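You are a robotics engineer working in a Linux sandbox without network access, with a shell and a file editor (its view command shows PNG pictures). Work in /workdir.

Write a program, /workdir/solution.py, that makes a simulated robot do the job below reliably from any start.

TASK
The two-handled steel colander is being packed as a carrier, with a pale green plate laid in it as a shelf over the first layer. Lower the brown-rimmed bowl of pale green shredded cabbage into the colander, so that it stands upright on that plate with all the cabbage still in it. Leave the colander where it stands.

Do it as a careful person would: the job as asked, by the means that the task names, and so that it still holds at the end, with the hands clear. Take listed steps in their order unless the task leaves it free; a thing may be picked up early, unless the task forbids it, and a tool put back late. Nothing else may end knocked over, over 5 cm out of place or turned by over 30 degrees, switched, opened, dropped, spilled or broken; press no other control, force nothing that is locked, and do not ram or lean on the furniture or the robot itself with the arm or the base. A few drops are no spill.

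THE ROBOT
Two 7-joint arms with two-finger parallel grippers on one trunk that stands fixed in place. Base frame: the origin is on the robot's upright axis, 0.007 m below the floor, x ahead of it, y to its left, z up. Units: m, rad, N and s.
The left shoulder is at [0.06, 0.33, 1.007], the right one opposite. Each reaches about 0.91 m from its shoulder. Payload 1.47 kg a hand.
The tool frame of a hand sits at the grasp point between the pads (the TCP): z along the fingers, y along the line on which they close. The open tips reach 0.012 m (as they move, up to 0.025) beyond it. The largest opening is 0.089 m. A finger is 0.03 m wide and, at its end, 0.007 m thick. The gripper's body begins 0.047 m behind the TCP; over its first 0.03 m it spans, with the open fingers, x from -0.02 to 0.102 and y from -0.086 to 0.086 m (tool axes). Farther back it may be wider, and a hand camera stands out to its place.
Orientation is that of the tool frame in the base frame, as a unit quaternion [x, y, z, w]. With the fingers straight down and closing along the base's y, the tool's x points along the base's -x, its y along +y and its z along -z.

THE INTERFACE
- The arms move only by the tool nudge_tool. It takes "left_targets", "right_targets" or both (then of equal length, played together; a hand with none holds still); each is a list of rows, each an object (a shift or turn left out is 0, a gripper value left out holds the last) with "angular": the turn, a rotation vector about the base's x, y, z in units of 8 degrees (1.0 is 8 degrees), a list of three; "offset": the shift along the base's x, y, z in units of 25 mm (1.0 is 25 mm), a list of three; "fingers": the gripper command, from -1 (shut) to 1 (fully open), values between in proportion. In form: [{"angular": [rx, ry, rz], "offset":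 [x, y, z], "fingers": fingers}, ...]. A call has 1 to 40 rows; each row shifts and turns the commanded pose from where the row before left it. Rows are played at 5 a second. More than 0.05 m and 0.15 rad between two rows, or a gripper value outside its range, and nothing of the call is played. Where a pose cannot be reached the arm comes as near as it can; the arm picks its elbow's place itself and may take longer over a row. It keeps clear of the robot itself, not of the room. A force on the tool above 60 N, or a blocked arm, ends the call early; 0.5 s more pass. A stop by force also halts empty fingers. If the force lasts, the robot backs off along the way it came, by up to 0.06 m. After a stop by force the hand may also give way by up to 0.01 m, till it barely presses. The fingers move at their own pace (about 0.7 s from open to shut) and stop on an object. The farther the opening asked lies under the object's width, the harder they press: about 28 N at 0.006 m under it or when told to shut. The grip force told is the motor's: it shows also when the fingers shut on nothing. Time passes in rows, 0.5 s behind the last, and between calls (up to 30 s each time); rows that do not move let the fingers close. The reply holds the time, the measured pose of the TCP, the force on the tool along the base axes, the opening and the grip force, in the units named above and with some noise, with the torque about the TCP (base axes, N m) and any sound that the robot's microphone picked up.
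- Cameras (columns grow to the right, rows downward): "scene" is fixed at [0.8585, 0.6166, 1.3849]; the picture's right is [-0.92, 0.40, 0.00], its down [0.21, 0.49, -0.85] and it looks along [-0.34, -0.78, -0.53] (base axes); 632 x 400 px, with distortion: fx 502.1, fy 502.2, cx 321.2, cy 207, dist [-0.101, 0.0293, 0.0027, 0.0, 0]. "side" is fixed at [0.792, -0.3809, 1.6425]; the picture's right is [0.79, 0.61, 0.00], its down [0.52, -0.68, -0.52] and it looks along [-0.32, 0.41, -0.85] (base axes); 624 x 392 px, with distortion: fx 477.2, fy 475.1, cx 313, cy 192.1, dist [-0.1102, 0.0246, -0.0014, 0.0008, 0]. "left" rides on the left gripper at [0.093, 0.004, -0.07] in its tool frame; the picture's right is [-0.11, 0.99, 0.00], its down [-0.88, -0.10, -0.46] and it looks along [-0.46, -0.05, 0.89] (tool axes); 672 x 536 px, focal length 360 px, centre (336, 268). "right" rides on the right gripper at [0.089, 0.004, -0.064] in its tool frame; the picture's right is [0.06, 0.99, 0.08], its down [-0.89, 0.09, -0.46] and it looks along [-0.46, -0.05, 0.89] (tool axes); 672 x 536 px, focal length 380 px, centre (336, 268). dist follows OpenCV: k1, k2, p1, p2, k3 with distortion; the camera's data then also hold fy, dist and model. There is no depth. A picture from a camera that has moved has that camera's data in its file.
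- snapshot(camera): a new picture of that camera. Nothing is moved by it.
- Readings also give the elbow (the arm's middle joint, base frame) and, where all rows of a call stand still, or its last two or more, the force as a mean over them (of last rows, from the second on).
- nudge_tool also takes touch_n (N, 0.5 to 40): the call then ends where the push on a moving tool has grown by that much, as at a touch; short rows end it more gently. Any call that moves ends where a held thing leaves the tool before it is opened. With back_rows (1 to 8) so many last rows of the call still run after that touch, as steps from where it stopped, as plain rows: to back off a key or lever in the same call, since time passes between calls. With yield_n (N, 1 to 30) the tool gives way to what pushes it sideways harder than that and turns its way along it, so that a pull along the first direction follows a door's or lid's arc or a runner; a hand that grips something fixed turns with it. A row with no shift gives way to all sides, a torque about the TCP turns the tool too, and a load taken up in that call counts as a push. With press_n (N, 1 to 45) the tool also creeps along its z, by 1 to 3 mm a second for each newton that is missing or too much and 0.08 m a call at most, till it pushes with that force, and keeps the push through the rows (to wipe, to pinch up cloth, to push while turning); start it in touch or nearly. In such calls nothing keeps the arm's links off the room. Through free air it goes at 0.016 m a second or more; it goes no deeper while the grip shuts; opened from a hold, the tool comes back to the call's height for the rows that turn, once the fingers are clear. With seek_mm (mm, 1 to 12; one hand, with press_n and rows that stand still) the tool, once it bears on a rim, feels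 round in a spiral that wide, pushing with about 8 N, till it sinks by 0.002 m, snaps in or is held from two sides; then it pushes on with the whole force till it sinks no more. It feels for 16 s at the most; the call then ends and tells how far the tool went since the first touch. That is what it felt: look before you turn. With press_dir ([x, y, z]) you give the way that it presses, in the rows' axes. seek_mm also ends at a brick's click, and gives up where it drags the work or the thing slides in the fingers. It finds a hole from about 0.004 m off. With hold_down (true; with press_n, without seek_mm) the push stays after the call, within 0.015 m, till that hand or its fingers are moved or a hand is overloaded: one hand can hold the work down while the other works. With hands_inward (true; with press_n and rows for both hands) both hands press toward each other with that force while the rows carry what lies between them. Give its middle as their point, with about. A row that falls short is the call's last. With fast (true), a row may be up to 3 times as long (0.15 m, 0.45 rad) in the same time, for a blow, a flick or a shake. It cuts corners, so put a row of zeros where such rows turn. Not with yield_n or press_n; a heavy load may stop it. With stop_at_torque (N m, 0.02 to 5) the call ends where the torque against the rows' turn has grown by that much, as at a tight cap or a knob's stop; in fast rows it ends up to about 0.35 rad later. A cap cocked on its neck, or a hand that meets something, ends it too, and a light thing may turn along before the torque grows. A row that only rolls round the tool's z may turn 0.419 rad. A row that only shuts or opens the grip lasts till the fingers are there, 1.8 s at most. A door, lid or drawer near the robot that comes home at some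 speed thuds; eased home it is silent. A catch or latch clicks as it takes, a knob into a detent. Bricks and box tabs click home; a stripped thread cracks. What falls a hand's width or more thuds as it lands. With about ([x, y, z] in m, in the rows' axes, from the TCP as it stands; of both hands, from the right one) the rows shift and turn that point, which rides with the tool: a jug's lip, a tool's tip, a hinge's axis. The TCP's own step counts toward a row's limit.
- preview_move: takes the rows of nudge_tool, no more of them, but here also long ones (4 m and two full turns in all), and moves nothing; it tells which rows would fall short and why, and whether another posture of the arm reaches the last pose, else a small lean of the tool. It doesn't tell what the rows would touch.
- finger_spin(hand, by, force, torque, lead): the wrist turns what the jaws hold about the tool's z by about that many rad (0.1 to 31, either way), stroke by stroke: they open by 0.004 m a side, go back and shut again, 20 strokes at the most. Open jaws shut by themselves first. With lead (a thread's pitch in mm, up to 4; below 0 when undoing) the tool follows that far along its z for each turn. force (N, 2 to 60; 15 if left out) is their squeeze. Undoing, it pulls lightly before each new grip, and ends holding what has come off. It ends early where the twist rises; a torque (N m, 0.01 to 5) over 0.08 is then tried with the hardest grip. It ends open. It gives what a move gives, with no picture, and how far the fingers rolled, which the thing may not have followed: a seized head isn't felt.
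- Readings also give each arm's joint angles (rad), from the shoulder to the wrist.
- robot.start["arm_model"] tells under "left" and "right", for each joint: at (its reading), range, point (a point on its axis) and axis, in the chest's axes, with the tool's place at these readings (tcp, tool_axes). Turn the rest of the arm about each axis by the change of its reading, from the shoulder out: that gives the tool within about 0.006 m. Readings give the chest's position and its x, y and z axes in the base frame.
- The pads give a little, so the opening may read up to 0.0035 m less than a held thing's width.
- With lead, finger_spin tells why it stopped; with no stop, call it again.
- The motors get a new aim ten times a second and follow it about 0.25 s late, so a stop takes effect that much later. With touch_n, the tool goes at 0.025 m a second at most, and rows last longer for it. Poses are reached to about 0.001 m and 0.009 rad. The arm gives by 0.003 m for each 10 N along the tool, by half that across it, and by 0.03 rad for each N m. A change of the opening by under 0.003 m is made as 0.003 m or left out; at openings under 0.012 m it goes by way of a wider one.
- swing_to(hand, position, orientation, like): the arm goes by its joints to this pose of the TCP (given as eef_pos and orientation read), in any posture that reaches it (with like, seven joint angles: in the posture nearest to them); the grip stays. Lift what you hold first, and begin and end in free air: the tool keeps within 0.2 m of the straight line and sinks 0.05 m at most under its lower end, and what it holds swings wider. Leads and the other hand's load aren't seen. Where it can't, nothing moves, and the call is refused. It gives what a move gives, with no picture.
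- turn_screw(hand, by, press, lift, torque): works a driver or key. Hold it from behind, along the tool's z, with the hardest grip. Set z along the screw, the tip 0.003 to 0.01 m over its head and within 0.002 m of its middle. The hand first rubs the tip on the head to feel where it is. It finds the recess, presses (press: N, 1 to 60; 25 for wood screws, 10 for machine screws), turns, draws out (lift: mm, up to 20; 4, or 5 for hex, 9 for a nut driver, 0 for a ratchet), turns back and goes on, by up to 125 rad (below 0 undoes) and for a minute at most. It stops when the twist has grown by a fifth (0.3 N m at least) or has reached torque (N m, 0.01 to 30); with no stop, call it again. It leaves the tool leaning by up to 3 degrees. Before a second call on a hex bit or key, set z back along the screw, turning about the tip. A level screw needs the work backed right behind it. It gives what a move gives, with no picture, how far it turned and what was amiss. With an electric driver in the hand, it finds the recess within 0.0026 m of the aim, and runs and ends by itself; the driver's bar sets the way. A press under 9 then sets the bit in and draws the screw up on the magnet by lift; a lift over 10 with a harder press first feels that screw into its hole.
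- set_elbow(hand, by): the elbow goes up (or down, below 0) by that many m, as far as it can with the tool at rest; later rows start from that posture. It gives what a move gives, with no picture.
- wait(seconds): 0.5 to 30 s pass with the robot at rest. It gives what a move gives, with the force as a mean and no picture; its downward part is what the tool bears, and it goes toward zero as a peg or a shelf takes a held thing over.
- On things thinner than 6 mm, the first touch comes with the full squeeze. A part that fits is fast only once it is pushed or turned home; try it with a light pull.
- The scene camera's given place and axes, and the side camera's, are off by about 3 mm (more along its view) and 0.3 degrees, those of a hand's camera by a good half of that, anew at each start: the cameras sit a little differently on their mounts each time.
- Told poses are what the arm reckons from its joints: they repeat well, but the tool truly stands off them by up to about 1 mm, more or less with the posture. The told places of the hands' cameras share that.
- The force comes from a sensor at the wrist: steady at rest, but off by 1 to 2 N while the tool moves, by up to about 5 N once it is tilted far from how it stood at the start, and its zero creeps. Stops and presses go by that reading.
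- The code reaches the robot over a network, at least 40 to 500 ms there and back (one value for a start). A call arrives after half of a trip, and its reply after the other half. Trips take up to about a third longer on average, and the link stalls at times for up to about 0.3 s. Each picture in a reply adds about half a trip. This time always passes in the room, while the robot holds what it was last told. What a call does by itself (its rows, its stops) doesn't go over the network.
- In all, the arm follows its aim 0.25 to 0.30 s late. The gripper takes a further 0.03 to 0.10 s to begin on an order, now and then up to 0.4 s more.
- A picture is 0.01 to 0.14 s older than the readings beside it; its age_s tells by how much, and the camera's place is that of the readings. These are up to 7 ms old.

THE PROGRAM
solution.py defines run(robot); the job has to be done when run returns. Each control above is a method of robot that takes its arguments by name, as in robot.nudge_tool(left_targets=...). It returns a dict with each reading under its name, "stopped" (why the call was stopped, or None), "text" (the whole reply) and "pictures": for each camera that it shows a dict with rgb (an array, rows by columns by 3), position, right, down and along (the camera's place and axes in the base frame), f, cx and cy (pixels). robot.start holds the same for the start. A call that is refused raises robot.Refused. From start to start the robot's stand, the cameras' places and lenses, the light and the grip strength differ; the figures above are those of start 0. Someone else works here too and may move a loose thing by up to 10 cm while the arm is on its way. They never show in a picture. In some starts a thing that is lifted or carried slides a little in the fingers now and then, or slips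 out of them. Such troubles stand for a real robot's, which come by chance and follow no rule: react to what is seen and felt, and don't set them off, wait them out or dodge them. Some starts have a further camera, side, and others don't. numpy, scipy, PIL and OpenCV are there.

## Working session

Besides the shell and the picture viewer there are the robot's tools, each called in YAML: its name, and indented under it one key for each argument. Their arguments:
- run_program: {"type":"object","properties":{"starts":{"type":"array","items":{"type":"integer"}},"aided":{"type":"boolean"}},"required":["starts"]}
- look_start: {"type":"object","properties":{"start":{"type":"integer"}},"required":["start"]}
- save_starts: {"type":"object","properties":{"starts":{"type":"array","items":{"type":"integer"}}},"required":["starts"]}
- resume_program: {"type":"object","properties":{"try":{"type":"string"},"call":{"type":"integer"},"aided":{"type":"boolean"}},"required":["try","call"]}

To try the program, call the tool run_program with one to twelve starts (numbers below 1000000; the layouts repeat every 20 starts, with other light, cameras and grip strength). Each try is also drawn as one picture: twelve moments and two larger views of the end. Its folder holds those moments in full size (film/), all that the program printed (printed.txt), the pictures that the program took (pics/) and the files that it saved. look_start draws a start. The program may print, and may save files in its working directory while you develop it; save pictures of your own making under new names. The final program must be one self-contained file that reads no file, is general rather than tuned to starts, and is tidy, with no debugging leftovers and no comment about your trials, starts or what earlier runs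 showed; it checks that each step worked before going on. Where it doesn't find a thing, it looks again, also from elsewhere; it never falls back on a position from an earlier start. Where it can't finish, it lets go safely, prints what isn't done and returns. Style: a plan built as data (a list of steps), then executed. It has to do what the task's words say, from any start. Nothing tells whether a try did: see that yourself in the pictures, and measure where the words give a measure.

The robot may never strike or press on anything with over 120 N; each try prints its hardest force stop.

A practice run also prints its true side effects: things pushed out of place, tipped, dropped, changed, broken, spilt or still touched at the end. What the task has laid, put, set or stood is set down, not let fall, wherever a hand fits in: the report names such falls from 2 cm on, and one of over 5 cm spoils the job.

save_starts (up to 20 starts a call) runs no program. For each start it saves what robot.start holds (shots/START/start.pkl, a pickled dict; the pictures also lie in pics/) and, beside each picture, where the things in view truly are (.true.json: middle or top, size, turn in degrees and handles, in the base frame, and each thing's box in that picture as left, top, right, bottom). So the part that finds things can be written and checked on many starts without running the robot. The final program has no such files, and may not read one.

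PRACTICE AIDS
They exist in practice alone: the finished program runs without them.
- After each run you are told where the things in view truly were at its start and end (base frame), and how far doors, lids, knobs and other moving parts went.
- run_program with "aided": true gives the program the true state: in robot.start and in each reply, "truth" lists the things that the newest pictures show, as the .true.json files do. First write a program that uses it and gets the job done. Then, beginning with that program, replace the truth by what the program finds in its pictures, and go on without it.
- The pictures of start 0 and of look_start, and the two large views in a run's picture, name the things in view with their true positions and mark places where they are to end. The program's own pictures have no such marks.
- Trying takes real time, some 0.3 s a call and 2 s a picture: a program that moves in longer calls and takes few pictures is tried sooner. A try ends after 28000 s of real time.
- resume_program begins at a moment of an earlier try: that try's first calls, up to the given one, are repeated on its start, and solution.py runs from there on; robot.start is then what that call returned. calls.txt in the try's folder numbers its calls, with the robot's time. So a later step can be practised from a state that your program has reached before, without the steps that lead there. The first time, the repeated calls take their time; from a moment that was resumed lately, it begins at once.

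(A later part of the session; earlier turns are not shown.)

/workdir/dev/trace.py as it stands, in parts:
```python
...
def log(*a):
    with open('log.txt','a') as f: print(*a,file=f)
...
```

```bash
cd /workdir && cat dev/p4_job.py dev/trace.py
```

```text
# ---------------------------------------------------------------- the job

TIP = 0.0245            # the shut fingertips beyond the TCP
STRADDLE = 0.02         # the opening with the wall loose between the fingers
ATTEMPTS = 7


class Job:
    """The steps, and what they have found out so far. A step that fails raises Setback."""

    def __init__(self, robot):
        self.rig = Rig(robot)
        self.views = [self.rig.view(*item) for item in robot.start["pictures"].items()]
        self.bowl = self.colander = self.grip = None
        self.unreachable = set()
        self.regrips = 0
        self.pick = None        # the tool's pose where the bowl stood
        self.empty_load = 0.0
        self.camera_error = np.zeros(3)
        self.hang = None        # the middle and the axis of the held rim, in the tool frame

    @property
    def hand(self):
        return self.grip.hand

    # -- looking

    def look(self):
        self.views = [self.rig.view(camera) for camera in self.rig.cameras]

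    def recognise(self):
        """Find both vessels in the latest views, with the bowl on the table or in the colander."""
        colander = locate(self.views, COLANDER)
        if colander is None:
            return False
        bowl = locate(self.views, BOWL, Found(colander.centre, 1.0, []))
        if bowl is None or not is_inside(bowl, colander):
            bowl = locate(self.views, BOWL)
            if bowl is None or abs(colander.centre[2] - bowl.centre[2] - COLANDER.height + BOWL.height) > 0.03:
                return False
        self.bowl, self.colander = bowl, colander
        return True

    def refind(self):
        """Look at both vessels afresh, and tell how far the bowl is from where it was thought to be."""
        self.look()
        bowl = locate(self.views, BOWL, self.bowl)
        colander = locate(self.views, COLANDER, self.colander)
        if bowl is None or colander is None:
            raise Setback(f"the {(COLANDER if bowl else BOWL).name} is out of sight")
        moved = apart(bowl.centre, self.bowl.centre)
        if max(moved, apart(colander.centre, self.colander.centre)) > 0.035:
            raise Setback("the bowl or the colander is no longer where it was")
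        self.bowl, self.colander = bowl, colander
        return moved

    def held_rim(self):
        position, rotation = self.rig.pose(self.hand)
        return position + rotation.apply(self.hang[0]), rotation.apply(self.hang[1])

    def firm_hang(self):
        position, rotation = pinch_pose(np.zeros(3), 0.0, self.grip.flip, self.bowl.size)
        return rotation.inv().apply([-position, UP])

    def sight_held(self, view):
        """The held rim's middle and axis in the tool frame, as the hand's own camera shows them."""
        position, rotation = self.rig.pose(self.hand)
        x, y, z = rotation.as_matrix().T
        centre, axis = self.held_rim()
        best = None
        for sag, slide in ((0.0, 0.0), (0.0, 0.01), (0.15, 0.005), (0.3, 0.01), (-0.15, 0.0), (0.45, 0.015)):
            turn = Rot.from_rotvec(x * self.grip.flip * -sag)
            sighting = sight_tilted(view, position + turn.apply(centre - position) + slide * z, turn.apply(axis),
                                    position, [0.05 * x, 0.04 * y], [0.003 * x, 0.002 * y, 0.004 * z])
            if sighting and (best is None or sighting.match > best.match):
                best = sighting
            if best and best.match > GOOD_MATCH:
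                break
        if best is None:
            raise Setback("the hand's camera doesn't show the bowl in the fingers")
        return rotation.inv().apply([best.centre - position, best.axis])

    def check_hold(self):
        """See how the bowl hangs now; gives the hand's picture, and whether the hold is still firm."""
        view = self.rig.view(self.hand)
        self.hang = self.sight_held(view) - [self.camera_error, np.zeros(3)]
        firm = self.firm_hang()
        return view.picture, np.linalg.norm(self.hang[0] - firm[0]) < 0.012 and tilt(self.hang[1], firm[1]) < 6

    def insist_on_hold(self):
        """Over the table, a bowl that has slid in the fingers is worth setting down and taking afresh."""
        picture, firm = self.check_hold()
        if not firm and self.regrips < 2:
            self.regrips += 1
            raise Setback("the bowl has slid in the fingers")
        return picture

    def refind_colander(self, picture):
        """With the bowl in hand: see the colander afresh, and tell how far off it was thought to be."""
        carried = self.held_rim()[0]
        views = [self.rig.view(self.hand, picture, carried), self.rig.view(self.grip.other, None, carried)]
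        found = locate(views, COLANDER, self.colander)
        if found is None or apart(found.centre, self.colander.centre) > 0.008:
            views += [self.rig.view(camera, None, carried) for camera in self.rig.cameras if camera not in HANDS]
            found = locate(views, COLANDER, self.colander)
        if found is None:
            raise Setback("the colander is out of sight")
        moved = apart(found.centre, self.colander.centre)
        if moved < 0.008:
            found.centre = (found.centre + self.colander.centre) / 2
        self.colander = found
        return moved

    # -- the steps

    def find(self):
        """Find the two vessels; failing that, look with the hands' cameras from other places."""
        if self.recognise():
            return
        height = TABLE_HEIGHTS[-1]
        for x, y in ((0.55, 0.05), (0.8, 0.1), (0.35, 0.1), (0.6, 0.35)):
            for hand, other, side in (("left", "right", 1), ("right", "left", -1)):
                self.rig.rise(hand, height + TRAVEL)
                self.watch_from(hand, [np.array([x, side * y, height + 0.05])], self.rig.bulk(other))
            self.look()
            if self.recognise():
                return
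        raise Setback("the bowl of cabbage and the colander weren't both found standing")

    def watch_from(self, hand, places, busy):
        for pose in rank_lookouts(self.rig, hand, places, busy)[:5]:
            with suppress(Setback):
                self.rig.swing(hand, *pose)
                if self.rig.gap(hand) < OPEN - 0.01:
                    self.rig.grip(hand, OPEN)
                return

    def take_places(self):
        """Choose a grip; one hand goes to its lookout, the other over the bowl."""
        rig, bowl, colander = self.rig, self.bowl.centre, self.colander.centre
        grips = rank_grips(rig.arms, bowl, colander, handle_bearing(self.colander))
        for grip in [grip for grip in grips if grip not in self.unreachable][:4]:
            self.grip, arm = grip, rig.arms[grip.hand]
            poses = route(grip, bowl, colander)
            for hand in HANDS:
                rig.rise(hand, bowl[2] - BOWL.height + TRAVEL)
            self.watch_from(grip.other, [bowl, colander], np.vstack([arm.bulk(arm.solve(*pose)) for pose in poses]))
            with suppress(Setback):
                rig.swing(grip.hand, *pinch_pose(bowl + 0.035 * heading(grip.pick_side) + HOVER * UP,
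                                                 grip.pick_side, grip.flip))
                if rig.can_follow(grip.hand, poses):
                    self.refind()
                    return
            self.unreachable.add(grip)
        raise Setback("no grip was found that reaches both the bowl and the colander")

    def rim_pose(self):
        """The tool's pose for the pinch, and the direction of its fingers."""
        position, rotation = pinch_pose(self.bowl.centre, self.grip.pick_side, self.grip.flip, self.bowl.size)
        return position, rotation, rotation.apply(UP)

    def approach(self):
        """Point the shut fingers at the rim from close by, till a new look confirms the aim."""
        for _ in range(3):
            position, rotation, along = self.rim_pose()
            self.rig.move(self.hand, position - along * (BITE + TIP + 0.025), rotation, gap=0.0)
            if self.refind() < 0.006:
                return
        raise Setback("the looks at the bowl don't agree")

    def feel_rim(self):
        """Touch the rim's edge with the fingertips, which settles how deep the pinch goes."""
        position, rotation, along = self.rim_pose()
        expected = position - along * (BITE + TIP)
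        if self.rig.move(self.hand, expected - 0.008 * along, rotation, speed=0.025, touch=3):
            self.rig.move(self.hand, self.rig.pose(self.hand)[0] - 0.004 * along, rotation, speed=0.02)
        touched = self.rig.feel(self.hand, expected + 0.009 * along, speed=0.006, touch=1.5)
        beyond = (self.rig.pose(self.hand)[0] - expected) @ along
        if not touched or beyond < -0.01:
            raise Setback("the rim wasn't felt where it was seen")
        self.pick = position + along * beyond, rotation

    def pinch(self):
        """Slide the inner finger down the bare wall, behind the cabbage, and shut."""
        rig, hand, (position, rotation) = self.rig, self.hand, self.pick
        along, aside = rotation.apply([UP, [0, 0.002 * self.grip.flip, 0]])
        rig.move(hand, position + aside - along * (BITE + TIP + 0.005), rotation, speed=0.02)
        rig.grip(hand, STRADDLE)
        self.empty_load = rig.load(hand)
        rig.feel(hand, position + aside, speed=0.02, touch=4)
        if (position - rig.pose(hand)[0]) @ along > 0.004:
            raise Setback("something stopped the fingers on the way over the rim")
        rig.move(hand, position, rotation, gap=0.0)
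        rig.load(hand)
        if not rig.is_holding(hand) or rig.gap(hand) > 0.009:
            raise Setback(f"the fingers shut to {rig.gap(hand):.4f} m, which isn't the wall alone")
        self.hang = self.firm_hang()
        self.camera_error = self.sight_held(rig.view(hand))[0] - self.hang[0]
        if np.linalg.norm(self.camera_error) > 0.014:
            raise Setback("the bowl doesn't sit squarely in the fingers")

    def lift(self):
        """Take the bowl's weight, draw it out from under any handle, and raise it over the colander's rim."""
        rig, hand = self.rig, self.hand
        position = self.pick[0] + 0.015 * UP
        rig.move(hand, position, speed=0.02)
        if rig.load(hand) - self.empty_load < 0.8 or not rig.is_holding(hand):
            raise Setback("the hand doesn't bear the bowl's weight")
        self.insist_on_hold()
        away = (self.bowl.centre - self.colander.centre) * [1, 1, 0]
        if np.linalg.norm(away) < 0.245:
            position = position + unit(away) * 0.25 - away + 0.02 * UP
            rig.move(hand, position, speed=0.04)
        rig.move(hand, np.r_[position[:2], self.carry_height()], speed=0.07)
        self.refind_colander(self.insist_on_hold())

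    def underside(self):
        """How far the held bowl reaches below the tool."""
        centre, axis = self.held_rim()
        lean = np.hypot(*axis[:2])
        depth = max(BOWL.height * axis[2] + 0.45 * BOWL.radius * lean, BOWL.radius * lean)
        return self.rig.pose(self.hand)[0][2] - centre[2] + depth * self.bowl.size

    def carry_height(self):
        return self.colander.centre[2] + CARRY + self.underside()

    def set_pose(self):
        """The tool's pose that has the bowl, as it hangs now, standing in the middle of the plate."""
        outward = heading(self.grip.set_side)
        hinge = np.cross(outward, UP)
        rotation = pinch_pose(np.zeros(3), self.grip.set_side, self.grip.flip)[1]
        droop = np.cross(UP, rotation.apply(self.hang[1]))
        rotation = Rot.from_rotvec(hinge * np.clip(SET_TILT - droop @ hinge, -0.04, SET_TILT + 0.02)
                                   - outward * np.clip(droop @ outward, -0.15, 0.15)) * rotation
        centre, axis = rotation.apply(self.hang)
        waist = centre - axis * BOWL.height / 2
        position = self.colander.centre - 0.005 * outward - UP * BOWL.height / 2 - waist
        return position + UP * 0.45 * BOWL.radius * np.hypot(*axis[:2]), rotation

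    def carry(self):
        """Bring the bowl over the plate, till a new look confirms that it is there."""
        for _ in range(4):
            position, rotation = self.set_pose()
            if self.rig.pose(self.hand)[0][2] < self.carry_height() - 0.01:
                self.rig.rise(self.hand, self.carry_height())
            self.rig.move(self.hand, np.r_[position[:2], self.carry_height()], rotation, speed=0.1)
            if self.refind_colander(self.check_hold()[0]) < 0.008:
                return
        raise Setback("the looks at the colander don't agree")

    def lower(self):
        """Go down in stages, centring anew, and then by touch till the plate takes the weight."""
        rig, hand = self.rig, self.hand
        for height, speed, touch in ((BOWL.height + 0.01, 0.05, None), (0.012, 0.025, 3)):
            position, rotation = self.set_pose()
            rig.move(hand, position + height * UP, rotation, speed=speed, touch=touch)
            self.check_hold()
        position, rotation = self.set_pose()
        rig.move(hand, np.r_[position[:2], max(position[2] + 0.008, rig.pose(hand)[0][2])], rotation, speed=0.02)
        hanging = rig.load(hand)
        weight = max(hanging - self.empty_load, 2.0)
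        lowest = np.r_[position[:2], min(position[2], self.colander.centre[2]) - 0.012]
        for _ in range(12):
            touched = rig.move(hand, lowest, speed=0.007, touch=3)
            if hanging - rig.load(hand) > 0.6 * weight:
                break
            if not touched:
                raise Setback("the plate wasn't felt under the bowl")
        else:
            raise Setback("the plate doesn't take the bowl's weight")
        self.check_hold()
        if self.held_rim()[0][2] > self.colander.centre[2] + 0.017:
            raise Setback("the bowl was stopped above the plate")

    def release(self):
        """Open the fingers a little, draw them off along the wall and lift the hand clear."""
        rig, hand = self.rig, self.hand
        if rig.is_holding(hand):
            rig.grip(hand, STRADDLE + 0.002)
        position, rotation = rig.pose(hand)
        if position[2] < self.colander.centre[2] + 0.04:
            outward = unit(rotation.apply(-UP) * [1, 1, 0])
            rig.move(hand, position + 0.045 * (outward * np.sin(BOWL.slope) + UP * np.cos(BOWL.slope)), speed=0.025)
        rig.rise(hand, self.colander.centre[2] + 0.14)

    def verify(self):
        """See that the bowl stands upright in the colander with the cabbage in it."""
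        self.look()
        if not self.recognise() or not self.is_packed():
            raise Setback("the bowl isn't seen in the colander")
        best = min(self.bowl.sightings, key=lambda s: s.view.pixel_size(s.centre) / s.shown ** 2)
        sighting = sight_tilted(best.view, best.centre, UP, best.centre, 0.05 * np.eye(3)[:2], 0.003 * np.eye(3))
        if sighting is None or tilt(sighting.axis, UP) > 8:
            raise Setback("the bowl isn't seen standing upright on the plate")

    def is_packed(self):
        return self.bowl is not None and is_inside(self.bowl, self.colander)

    # -- after a setback

    def put_back(self):
        """Stand the held bowl on the table where it was taken from."""
        rig, hand, (position, rotation) = self.rig, self.hand, self.pick
        if apart(rig.pose(hand)[0], position) > 0.05:
            rig.rise(hand, self.carry_height())
            rig.move(hand, np.r_[position[:2], rig.pose(hand)[0][2]], rotation, speed=0.1)
        if rig.pose(hand)[0][2] > position[2] + 0.06:
            rig.move(hand, np.r_[rig.pose(hand)[0][:2], position[2] + 0.055], speed=0.07)
        for _ in range(12):
            if rig.load(hand) - self.empty_load < 0.7:
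                return
            if not rig.move(hand, position - 0.002 * UP, speed=0.012, touch=4):
                return

    def recover(self):
        """Leave the bowl standing and the hand clear, and take new pictures."""
        if self.grip:
            with suppress(Setback):
                if self.rig.is_holding(self.hand):
                    self.put_back()
            with suppress(Setback):
                self.release()
        self.look()


def tilt(axis, other):
    return np.degrees(np.arccos(np.clip(axis @ other, -1, 1)))


def is_inside(bowl, colander):
    return apart(bowl.centre, colander.centre) < 0.035 and abs(bowl.centre[2] - colander.centre[2]) < 0.02


@dataclass(frozen=True)
class Step:
    name: str
    act: Callable
    handling: bool = True       # left out once the bowl is seen standing in the colander


PLAN = [
    Step("find the bowl of cabbage and the colander", Job.find, handling=False),
    Step("bring the hands to their places", Job.take_places),
    Step("approach the bowl's rim", Job.approach),
    Step("feel the rim", Job.feel_rim),
    Step("pinch the rim", Job.pinch),
    Step("lift the bowl", Job.lift),
    Step("carry the bowl over the colander", Job.carry),
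    Step("lower the bowl onto the plate", Job.lower),
    Step("let go and clear the hand", Job.release),
    Step("check the result", Job.verify, handling=False),
]


def run(robot):
    job = Job(robot)
    for _ in range(ATTEMPTS):
        try:
            for step in PLAN:
                if not (step.handling and job.is_packed()):
                    step.act(job)
        except Setback as setback:
            print(f"Couldn't {step.name}: {setback}.")
            job.recover()
        else:
            print("The bowl of cabbage stands on the plate in the colander.")
            return
    print("Not done: " + "; ".join(left.name for left in PLAN[PLAN.index(step):]) + ".")


# ---- development trace (not part of the final program)
import pickle, time
def log(*a):
    with open('log.txt','a') as f: print(*a,file=f)
def mm(v): return np.round(np.asarray(v)*1e3,1).tolist()
TR={}
_call=Rig.call
def call(self,control,**k):
    try: r=_call(self,control,**k)
    except Setback as e: log('  REFUSED',e); raise
    for t in r.get('truth') or []: TR[t['name']]=t
    if control=='preview_move': log('  preview',r['text'][:200])
    elif control!='snapshot':
        h=k.get('hand') or ('left' if 'left_targets' in k else 'right' if 'right_targets' in k else TR.get('h','left')); TR['h']=h
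        b=TR.get('cabbage bowl')
        log(' ',control[:5],h[0],r['clock'],r[h+'_eef_pos'],'F',r[h+'_ft_force'],'M%.2f'%np.linalg.norm(r[h+'_moment']),r[h+'_finger_gap'],r[h+'_gripper_force'],*((b['centre'],b['tilt']) if b else ()),
            *[l[:150] if 'as was asked' not in l else 'TOUCH' for l in r['text'].split('\n') if not l.startswith(('left_','right_','chest','left joints','right joints','clock'))])
    return r
Rig.call=call
_locate=locate
def locate(views,vessel,before=None):
    f=_locate(views,vessel,before); t=TR.get('cabbage bowl' if vessel is BOWL else 'colander')
    log('    see',vessel.name[:4],f and (mm(f.centre),round(float(f.size),3),' '.join('%s %.2f/%.1f'%(s.view.name,s.match,s.shown) for s in f.sightings)),'ERR' if f and t else '',mm(f.centre-t['centre']-UP*vessel.height/2) if f and t else '')
    return f
_st=sight_tilted
def sight_tilted(*a):
    s=_st(*a); log('    tilted',s and (mm(s.centre),'tilt %.1f match %.2f'%(tilt(s.axis,UP),s.match))); return s
_ch=Job.check_hold
def ch(self):
    r=_ch(self); f=self.firm_hang(); log('    hold',mm(self.hang[0]-f[0]),'%.1f'%tilt(self.hang[1],f[1]),r[1],'camerr',mm(self.camera_error)); return r
Job.check_hold=ch
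def traced(step):
    def act(job):
        log('STEP',step.name); t=time.process_time()
        try: step.act(job)
        except Setback as e: log('SETBACK',e); raise
        if step.act is Job.take_places: log('GRIP',job.grip.hand,job.grip.flip,np.degrees([job.grip.pick_side,job.grip.set_side]))
        if step.act is Job.feel_rim:
            p,R,al=job.rim_pose(); b=TR.get('cabbage bowl')
            log('FELT',mm((job.pick[0]-p)@al),b and mm(R.inv().apply(job.pick[0]-pinch_pose(np.array(b['centre'])+UP*.0335,job.grip.pick_side,job.grip.flip)[0])))
    return Step(step.name,act,step.handling)
PLAN=[traced(s) for s in PLAN]
```

run_program:
  starts: [9,14,12]
  aided: true

```text
start 9: the program ran to its end; ended at 91 s after 57 calls; force stops 0; side effects: none; picture: runs/008_start9/film.png
truly, at the start (base frame, m): cabbage bowl middle [0.479, -0.08, 0.788], turned 79.0 degrees; side plate middle [0.788, 0.056, 0.816], turned 112.0 degrees; shredded cabbage middle [0.497, -0.126, 0.787], turned 79.0 degrees; shredded cabbage middle [0.519, -0.102, 0.787], turned 79.0 degrees; shredded cabbage middle [0.446, -0.116, 0.787], turned 79.0 degrees; serving spoon middle [0.517, 0.1, 0.771], turned 70.0 degrees; shredded cabbage middle [0.479, -0.081, 0.787], turned 79.0 degrees; steel plate middle [0.536, 0.119, 0.769], turned 112.0 degrees; shredded cabbage middle [0.523, -0.056, 0.787], turned 79.0 degrees; steel plate middle [0.536, 0.119, 0.764], turned 112.0 degrees; shredded cabbage middle [0.435, -0.085, 0.787], turned 79.0 degrees; serving spoon middle [0.562, 0.083, 0.771], turned 69.0 degrees; shredded cabbage middle [0.488, -0.038, 0.787], turned 79.0 degrees; shredded cabbage middle [0.449, -0.041, 0.787], turned 78.0 degrees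; colander middle [0.783, 0.052, 0.816], turned 104.0 degrees
truly, at the end (base frame, m): cabbage bowl middle [0.79, 0.053, 0.846], turned 79.0 degrees; side plate middle [0.788, 0.056, 0.815], turned 112.0 degrees; shredded cabbage middle [0.747, 0.048, 0.844], turned 78.0 degrees; shredded cabbage middle [0.758, 0.017, 0.845], turned 80.0 degrees; shredded cabbage middle [0.76, 0.092, 0.845], turned 77.0 degrees; shredded cabbage middle [0.791, 0.051, 0.844], turned 77.0 degrees; shredded cabbage middle [0.808, 0.008, 0.845], turned 80.0 degrees; shredded cabbage middle [0.798, 0.094, 0.844], turned 78.0 degrees; shredded cabbage middle [0.829, 0.032, 0.845], turned 80.0 degrees; shredded cabbage middle [0.832, 0.076, 0.844], turned 79.0 degrees; colander middle [0.783, 0.052, 0.816], turned 104.0 degrees; serving spoon middle [0.562, 0.083, 0.771], turned 69.0 degrees; steel plate middle [0.536, 0.119, 0.769], turned 112.0 degrees; serving spoon middle [0.517, 0.1, 0.771], turned 70.0 degrees; steel plate middle [0.536, 0.119, 0.764], turned 112.0 degrees
The bowl of cabbage stands on the plate in the colander.

start 14: the program ran to its end; ended at 68 s after 51 calls; force stops 0; side effects: none; picture: runs/008_start14/film.png
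truly, at the start (base frame, m): cabbage bowl middle [0.331, -0.111, 0.795], turned 76.0 degrees; side plate middle [0.653, -0.024, 0.822], turned 65.0 degrees; serving spoon middle [0.387, 0.091, 0.778], turned 16.0 degrees; steel plate middle [0.414, 0.087, 0.776], turned 59.0 degrees; serving spoon middle [0.401, 0.043, 0.778], turned 15.0 degrees; steel plate middle [0.414, 0.087, 0.772], turned 59.0 degrees; shredded cabbage middle [0.341, -0.069, 0.794], turned 76.0 degrees; shredded cabbage middle [0.375, -0.089, 0.794], turned 76.0 degrees; shredded cabbage middle [0.346, -0.157, 0.794], turned 77.0 degrees; shredded cabbage middle [0.296, -0.145, 0.794], turned 76.0 degrees; shredded cabbage middle [0.302, -0.071, 0.794], turned 76.0 degrees; shredded cabbage middle [0.369, -0.134, 0.794], turned 77.0 degrees; colander middle [0.655, -0.03, 0.823], turned 70.0 degrees; shredded cabbage middle [0.331, -0.112, 0.793], turned 76.0 degrees; shredded cabbage middle [0.286, -0.114, 0.794], turned 76.0 degrees; rice paper bowl middle [0.588, 0.35, 0.793], turned 86.0 degrees
truly, at the end (base frame, m): cabbage bowl middle [0.66, -0.034, 0.852], turned 74.0 degrees; side plate middle [0.653, -0.024, 0.822], turned 65.0 degrees; shredded cabbage middle [0.634, 0.005, 0.85], turned 73.0 degrees; shredded cabbage middle [0.615, -0.036, 0.852], turned 73.0 degrees; shredded cabbage middle [0.672, 0.007, 0.851], turned 73.0 degrees; shredded cabbage middle [0.661, -0.036, 0.851], turned 74.0 degrees; shredded cabbage middle [0.624, -0.066, 0.851], turned 74.0 degrees; shredded cabbage middle [0.704, -0.014, 0.851], turned 74.0 degrees; shredded cabbage middle [0.672, -0.08, 0.851], turned 74.0 degrees; shredded cabbage middle [0.696, -0.059, 0.851], turned 74.0 degrees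; colander middle [0.654, -0.03, 0.823], turned 70.0 degrees; serving spoon middle [0.401, 0.043, 0.778], turned 15.0 degrees; steel plate middle [0.414, 0.087, 0.776], turned 59.0 degrees; serving spoon middle [0.387, 0.091, 0.778], turned 16.0 degrees; steel plate middle [0.414, 0.087, 0.772], turned 59.0 degrees; rice paper bowl middle [0.588, 0.35, 0.793], turned 86.0 degrees
The bowl of cabbage stands on the plate in the colander.

start 12: the program ran to its end; ended at 72 s after 53 calls; force stops 0; side effects: none; picture: runs/008_start12/film.png
truly, at the start (base frame, m): cabbage bowl middle [0.723, 0.146, 0.8], turned -8.0 degrees; side plate middle [0.81, -0.155, 0.828], turned -71.0 degrees
truly, at the end (base frame, m): cabbage bowl middle [0.811, -0.156, 0.858], turned 21.0 degrees; side plate middle [0.81, -0.155, 0.828], turned -71.0 degrees; shredded cabbage middle [0.786, -0.194, 0.856], turned 22.0 degrees; shredded cabbage middle [0.767, -0.145, 0.856], turned 21.0 degrees; shredded cabbage middle [0.817, -0.201, 0.858], turned 22.0 degrees; shredded cabbage middle [0.814, -0.155, 0.857], turned 22.0 degrees; shredded cabbage middle [0.786, -0.119, 0.858], turned 19.0 degrees; shredded cabbage middle [0.855, -0.179, 0.858], turned 22.0 degrees; shredded cabbage middle [0.83, -0.11, 0.857], turned 19.0 degrees; shredded cabbage middle [0.852, -0.141, 0.858], turned 21.0 degrees; colander middle [0.806, -0.158, 0.829], turned -14.0 degrees; serving spoon middle [0.902, 0.033, 0.783], turned -6.0 degrees; steel plate middle [0.93, 0.068, 0.781], turned 37.0 degrees; steel plate middle [0.93, 0.068, 0.777], turned 37.0 degrees; serving spoon middle [0.907, 0.081, 0.783], turned -5.0 degrees
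The bowl of cabbage stands on the plate in the colander.
```

```bash
cd /workdir && cat runs/008_start9/log.txt | cut -c1-230
```

```text
STEP find the bowl of cabbage and the colander
    see cola ([784.0, 52.6, 878.4], 0.996, 'scene 0.55/1.0 left 0.51/0.8 side 0.66/1.0')  
    see bowl ([541.0, -69.5, 877.0], 0.992, 'scene 0.58/1.0')  
    see bowl ([481.8, -80.7, 818.4], 0.997, 'scene 0.68/1.0 right 0.77/0.5 left 0.69/0.7 side 0.63/1.0')  
STEP bring the hands to their places
  nudge r 4.7 [0.5421, -0.2934, 1.052] F [0.4, -0.2, -0.1] M0.07 0.0887 0.1 [0.479, -0.08, 0.788] 0
  swing r 10.8 [0.5792, -0.2288, 1.1773] F [0.0, -0.4, 0.1] M0.06 0.0887 0.1 [0.479, -0.08, 0.788] 0
  swing l 15.0 [0.3679, -0.1113, 0.9766] F [0.2, -0.3, 0.3] M0.03 0.0887 0.0 [0.479, -0.08, 0.788] 0
  preview every row is in reach
    see bowl ([480.6, -77.7, 818.1], 0.999, 'scene 0.69/1.0 right 0.75/1.0 left 0.76/1.0 side 0.62/1.0') ERR [1.6, 2.3, -3.4]
    see cola ([785.4, 53.7, 877.9], 0.997, 'scene 0.55/1.0 right 0.60/1.0 left 0.48/0.8 side 0.66/1.0') ERR [2.4, 1.7, -0.6]
GRIP left 1 [195. 195.]
STEP approach the bowl's rim
  nudge l 19.9 [0.3689, -0.1078, 0.8583] F [-0.8, 0.3, 0.4] M0.12 0.0 13.8 [0.479, -0.08, 0.788] 0
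    see bowl ([480.5, -77.6, 818.0], 0.999, 'scene 0.68/1.0 right 0.75/1.0 left 0.69/0.8 side 0.63/1.0') ERR [1.5, 2.4, -3.5]
    see cola ([785.9, 51.8, 878.1], 0.997, 'scene 0.54/1.0 right 0.60/1.0 side 0.66/1.0') ERR [2.9, -0.2, -0.4]
STEP feel the rim
  nudge l 24.3 [0.3787, -0.1046, 0.8444] F [-0.2, 0.3, 0.8] M0.08 0.0 13.8 [0.479, -0.08, 0.788] 0
  nudge l 26.6 [0.3818, -0.1035, 0.8392] F [-0.3, -0.2, 0.4] M0.05 0.0 14.0 [0.48, -0.08, 0.788] 0 TOUCH
  nudge l 27.7 [0.3794, -0.1044, 0.8426] F [-0.3, -0.2, 0.3] M0.04 0.0 13.9 [0.48, -0.08, 0.788] 0
  nudge l 29.8 [0.3819, -0.1038, 0.8391] F [-0.5, 0.0, 0.8] M0.02 0.0 13.8 [0.48, -0.08, 0.788] 0 TOUCH
FELT -1.4 [-2.2, 1.1, 2.1]
STEP pinch the rim
  nudge l 31.0 [0.3776, -0.1052, 0.8421] F [-0.6, -0.1, -0.3] M0.13 0.0 13.6 [0.48, -0.08, 0.788] 0
  nudge l 32.3 [0.3778, -0.105, 0.8419] F [-0.7, -0.3, 0.0] M0.12 0.0199 0.1 [0.48, -0.08, 0.788] 0
  wait l 33.6 [0.3778, -0.105, 0.8419] F [-0.5, -0.5, -0.1] M0.11 0.0199 0.0 [0.48, -0.08, 0.788] 0
  nudge l 36.5 [0.3983, -0.0996, 0.8114] F [-0.7, -0.1, 0.8] M0.07 0.0199 0.1 [0.48, -0.08, 0.788] 0
  nudge l 37.7 [0.3998, -0.099, 0.8132] F [-1.1, -0.9, 0.3] M0.21 0.0055 22.2 [0.478, -0.078, 0.788] 0
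  wait l 39.0 [0.4001, -0.0988, 0.8132] F [-1.3, -0.8, 0.4] M0.23 0.0055 22.6 [0.479, -0.078, 0.788] 0
    tilted ([480.3, -73.7, 817.4], 'tilt 0.9 match 0.64')
STEP lift the bowl
  nudge l 41.4 [0.4001, -0.0989, 0.8272] F [-0.4, 0.3, -6.5] M0.56 0.0055 21.9 [0.479, -0.078, 0.802] 1
  wait l 42.7 [0.4003, -0.0991, 0.8273] F [-0.4, -0.1, -6.4] M0.54 0.0055 23.3 [0.479, -0.078, 0.802] 1
    tilted ([478.2, -74.7, 832.7], 'tilt 0.8 match 0.64')
    hold [0.1, 1.3, -2.2] 0.9 True camerr [-3.4, -0.4, 2.3]
  nudge l 46.7 [0.4004, -0.0989, 0.9831] F [-0.1, 0.5, -6.6] M0.60 0.0051 22.5 [0.481, -0.077, 0.953] 0
    tilted ([481.7, -73.1, 983.8], 'tilt 0.2 match 0.67')
    hold [-0.3, 1.1, 3.7] 0.4 True camerr [-3.4, -0.4, 2.3]
    see cola ([786.7, 51.3, 878.2], 0.997, 'right 0.59/1.0') ERR [3.7, -0.7, -0.3]
STEP carry the bowl over the colander
  nudge l 52.3 [0.7129, 0.0312, 0.9872] F [-0.4, 0.1, -7.0] M0.50 0.0051 22.2 [0.791, 0.053, 0.953] 4
    tilted ([793.7, 56.5, 982.9], 'tilt 3.8 match 0.70')
    hold [0.1, 1.4, 3.4] 0.3 True camerr [-3.4, -0.4, 2.3]
    see cola ([785.3, 52.1, 878.2], 0.997, 'left 0.79/0.3 right 0.57/0.7') ERR [2.3, 0.1, -0.3]
STEP lower the bowl onto the plate
  nudge l 56.0 [0.7116, 0.0317, 0.9613] F [0.0, 0.1, -6.6] M0.58 0.0051 22.3 [0.79, 0.053, 0.926] 4
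    tilted ([793.7, 58.1, 956.0], 'tilt 4.0 match 0.69')
    hold [-0.7, 0.2, 4.4] 0.5 True camerr [-3.4, -0.4, 2.3]
  nudge l 60.5 [0.7119, 0.0312, 0.8966] F [-0.1, 0.0, -6.3] M0.57 0.0051 22.3 [0.791, 0.052, 0.862] 4
    tilted ([794.1, 56.8, 890.9], 'tilt 3.8 match 0.73')
    hold [-0.7, 0.6, 4.7] 0.5 True camerr [-3.4, -0.4, 2.3]
  nudge l 62.3 [0.7118, 0.0313, 0.8968] F [0.2, -0.1, -6.5] M0.60 0.0051 21.8 [0.79, 0.053, 0.862] 4
  wait l 63.6 [0.7118, 0.0315, 0.8967] F [0.0, 0.1, -6.5] M0.58 0.0051 22.1 [0.79, 0.053, 0.862] 4
  nudge l 67.2 [0.7113, 0.0309, 0.882] F [0.2, 0.2, -4.6] M0.32 0.0051 22.5 [0.79, 0.053, 0.848] 4 TOUCH
  wait l 68.6 [0.7114, 0.0311, 0.8823] F [0.1, -0.1, -4.6] M0.32 0.0051 22.2 [0.79, 0.053, 0.848] 4
  nudge l 70.3 [0.711, 0.0314, 0.881] F [0.2, 0.1, -4.1] M0.27 0.0051 22.2 [0.79, 0.053, 0.847] 3 TOUCH
  wait l 71.7 [0.7114, 0.0308, 0.8819] F [-0.7, 0.3, -3.4] M0.23 0.0051 22.0 [0.79, 0.053, 0.848] 4
  nudge l 73.5 [0.7118, 0.0317, 0.8802] F [0.3, 0.1, -3.7] M0.20 0.0051 21.7 [0.791, 0.053, 0.847] 3 TOUCH
  wait l 74.9 [0.712, 0.0315, 0.8811] F [0.6, 0.1, -3.3] M0.22 0.0051 22.1 [0.791, 0.053, 0.847] 3
  nudge l 76.7 [0.7121, 0.0311, 0.8802] F [0.2, -0.2, -3.5] M0.15 0.0051 21.8 [0.791, 0.053, 0.847] 3 TOUCH
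  wait l 78.0 [0.712, 0.0312, 0.881] F [0.6, 0.6, -2.7] M0.14 0.0051 21.6 [0.791, 0.053, 0.847] 3
  nudge l 80.1 [0.7106, 0.0309, 0.8769] F [-0.2, -0.2, -2.2] M0.05 0.0051 22.5 [0.79, 0.053, 0.846] 1 TOUCH
  wait l 81.4 [0.7116, 0.0312, 0.8773] F [-0.4, 0.4, -2.1] M0.10 0.0051 21.3 [0.791, 0.053, 0.846] 1
    tilted ([794.2, 57.3, 875.2], 'tilt 0.9 match 0.71')
    hold [-0.3, -1.0, 3.0] 2.7 True camerr [-3.4, -0.4, 2.3]
STEP let go and clear the hand
  nudge l 84.7 [0.7107, 0.0314, 0.8763] F [0.2, 0.3, 0.8] M0.09 0.022 0.1 [0.79, 0.053, 0.846] 0
  nudge l 87.4 [0.6854, 0.024, 0.9126] F [-0.1, -0.1, 0.2] M0.03 0.022 0.0 [0.79, 0.053, 0.846] 0
  nudge l 89.2 [0.6857, 0.0247, 1.0177] F [0.0, -0.2, 0.3] M0.03 0.022 0.0 [0.79, 0.053, 0.846] 0
STEP check the result
    see cola ([783.7, 53.6, 877.2], 0.999, 'scene 0.64/1.0 right 0.62/1.0 left 0.67/0.7 side 0.69/1.0') ERR [0.7, 1.6, -1.3]
    see bowl ([790.8, 54.5, 876.9], 0.999, 'scene 0.72/1.0 right 0.73/1.0 left 0.80/1.0 side 0.74/1.0') ERR [0.8, 1.5, -2.6]
    tilted ([789.2, 56.0, 876.0], 'tilt 0.2 match 0.80')
```

View /workdir/runs/008_start9/film.png

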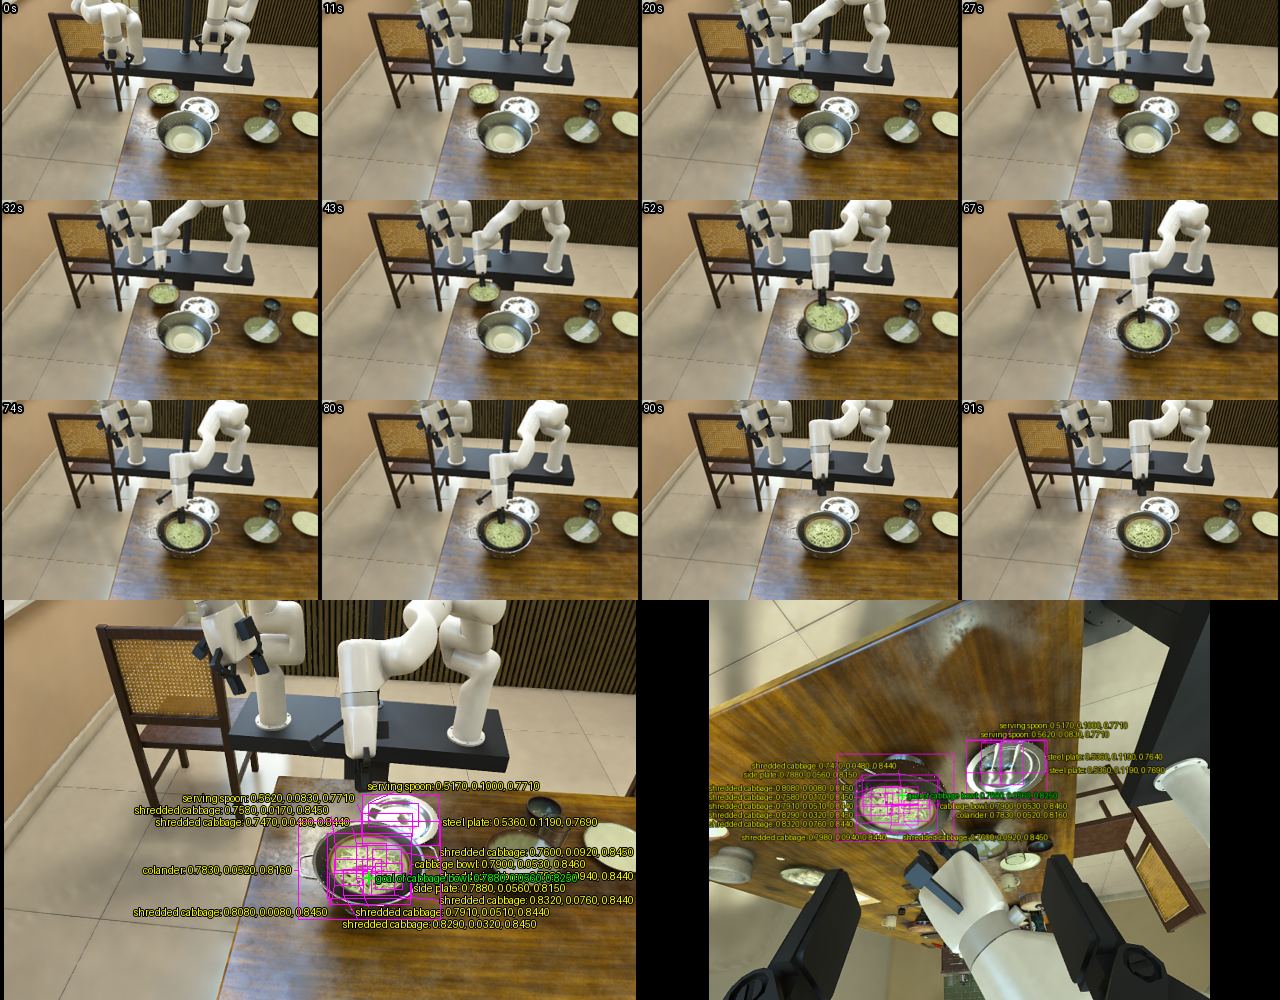

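```bash
cd /workdir && cat > dev/brief.sh <<'E'
for d in "$@"; do echo "== $d $(grep -h GRIP $d/log.txt | tr '\n' ' ') $(grep -h FELT $d/log.txt| tr '\n' ' ')"; grep -h -E "SETBACK|REFUSED" $d/log.txt | cut -c1-200; grep -h "hold " $d/log.txt | awk '{printf "%s%s%s/%s ", $2,$3,$4,$5} END {print $8,$9,$10}'; done
E
sh dev/brief.sh runs/008_start*; sed -n '/STEP lower/,$p' runs/008_start14/log.txt | cut -c1-160
```

```text
== runs/008_start12 GRIP right -1 [180. 210.]  FELT 1.9 [0.3, -0.6, 1.3] 
[-1.1,0.5,1.7]/0.2 [-1.0,0.1,1.5]/0.2 [-0.4,0.5,-0.0]/0.3 [-0.4,0.4,0.1]/0.5 [-0.2,0.1,0.1]/0.5 [-0.4,1.1,-1.7]/2.2 [-1.2, -0.6, -1.3]
== runs/008_start14 GRIP right -1 [135. 135.]  FELT 0.6 [-1.8, -2.7, 1.4] 
[-0.2,-2.8,-2.3]/1.3 [-0.3,-2.4,-2.3]/1.2 [-1.0,-1.5,3.4]/0.8 [-0.6,-1.3,3.8]/0.6 [-0.8,-1.5,2.9]/0.8 [-0.3,-1.9,-1.3]/2.3 [0.9, -0.0, -2.3]
== runs/008_start9 GRIP left 1 [195. 195.]  FELT -1.4 [-2.2, 1.1, 2.1] 
[0.1,1.3,-2.2]/0.9 [-0.3,1.1,3.7]/0.4 [0.1,1.4,3.4]/0.3 [-0.7,0.2,4.4]/0.5 [-0.7,0.6,4.7]/0.5 [-0.3,-1.0,3.0]/2.7 [-3.4, -0.4, 2.3]
STEP lower the bowl onto the plate
  nudge r 47.4 [0.6027, 0.0229, 0.9714] F [0.1, 0.5, -4.0] M0.26 0.0056 27.0 [0.661, -0.033, 0.937] 4
    tilted ([661.5, -35.0, 969.2], 'tilt 4.2 match 0.59')
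    tilted ([661.4, -35.0, 969.2], 'tilt 4.2 match 0.59')
    tilted ([661.5, -35.0, 969.2], 'tilt 4.2 match 0.59')
    tilted None
    tilted ([661.5, -35.0, 969.2], 'tilt 4.2 match 0.59')
    tilted None
    hold [-0.6, -1.3, 3.8] 0.6 True camerr [0.9, -0.0, -2.3]
  nudge r 51.7 [0.6017, 0.0227, 0.9062] F [0.1, 0.1, -3.8] M0.30 0.0056 27.5 [0.659, -0.034, 0.872] 4
    tilted ([659.5, -35.2, 904.7], 'tilt 4.2 match 0.58')
    tilted ([659.6, -35.4, 904.6], 'tilt 4.2 match 0.57')
    tilted ([659.8, -35.5, 904.6], 'tilt 4.2 match 0.57')
    tilted ([663.6, -39.1, 903.0], 'tilt 4.3 match 0.58')
    tilted ([659.6, -35.3, 904.7], 'tilt 4.2 match 0.57')
    tilted None
    hold [-0.8, -1.5, 2.9] 0.8 True camerr [0.9, -0.0, -2.3]
  nudge r 53.3 [0.6019, 0.0225, 0.9062] F [0.0, -0.1, -3.8] M0.31 0.0056 27.3 [0.66, -0.034, 0.873] 4
  wait r 54.3 [0.602, 0.0225, 0.9064] F [0.1, -0.1, -4.0] M0.30 0.0056 26.8 [0.66, -0.034, 0.873] 4
  nudge r 58.5 [0.6028, 0.023, 0.8855] F [0.2, 0.2, -1.7] M0.09 0.0051 27.5 [0.661, -0.034, 0.854] 2 TOUCH
  wait r 59.5 [0.6028, 0.0231, 0.8856] F [0.0, 0.0, -2.1] M0.07 0.0051 26.8 [0.661, -0.034, 0.854] 2
  nudge r 61.3 [0.6014, 0.0224, 0.8821] F [0.0, 0.0, -1.5] M0.04 0.0051 27.0 [0.66, -0.035, 0.853] 1 TOUCH
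  wait r 62.4 [0.6016, 0.0229, 0.8828] F [0.2, 0.4, -0.1] M0.11 0.0051 27.2 [0.66, -0.034, 0.853] 1
    tilted ([657.9, -32.8, 886.3], 'tilt 1.5 match 0.62')
    hold [-0.3, -1.9, -1.3] 2.3 True camerr [0.9, -0.0, -2.3]
STEP let go and clear the hand
  nudge r 63.7 [0.602, 0.0226, 0.8827] F [0.0, -0.8, 2.2] M0.08 0.0216 0.0 [0.66, -0.034, 0.852] 0
  nudge r 66.3 [0.5835, 0.0419, 0.9183] F [-0.2, 0.1, -0.2] M0.04 0.0221 0.1 [0.66, -0.034, 0.852] 0
  nudge r 67.8 [0.5834, 0.042, 1.0289] F [0.0, -0.1, -0.3] M0.01 0.0221 0.0 [0.66, -0.034, 0.852] 0
STEP check the result
    see cola ([653.8, -30.1, 886.5], 0.999, 'scene 0.70/1.0 right 0.68/0.7 left 0.68/0.8 side 0.68/1.0') ERR [-0.2, -0.1, 1.0]
    see bowl ([659.4, -34.0, 887.5], 1.0, 'scene 0.77/1.0 right 0.79/1.0 left 0.68/0.7 side 0.73/1.0') ERR [-0.6, 0.0, 2.0]
    tilted ([657.7, -32.0, 886.5], 'tilt 0.3 match 0.79')
```

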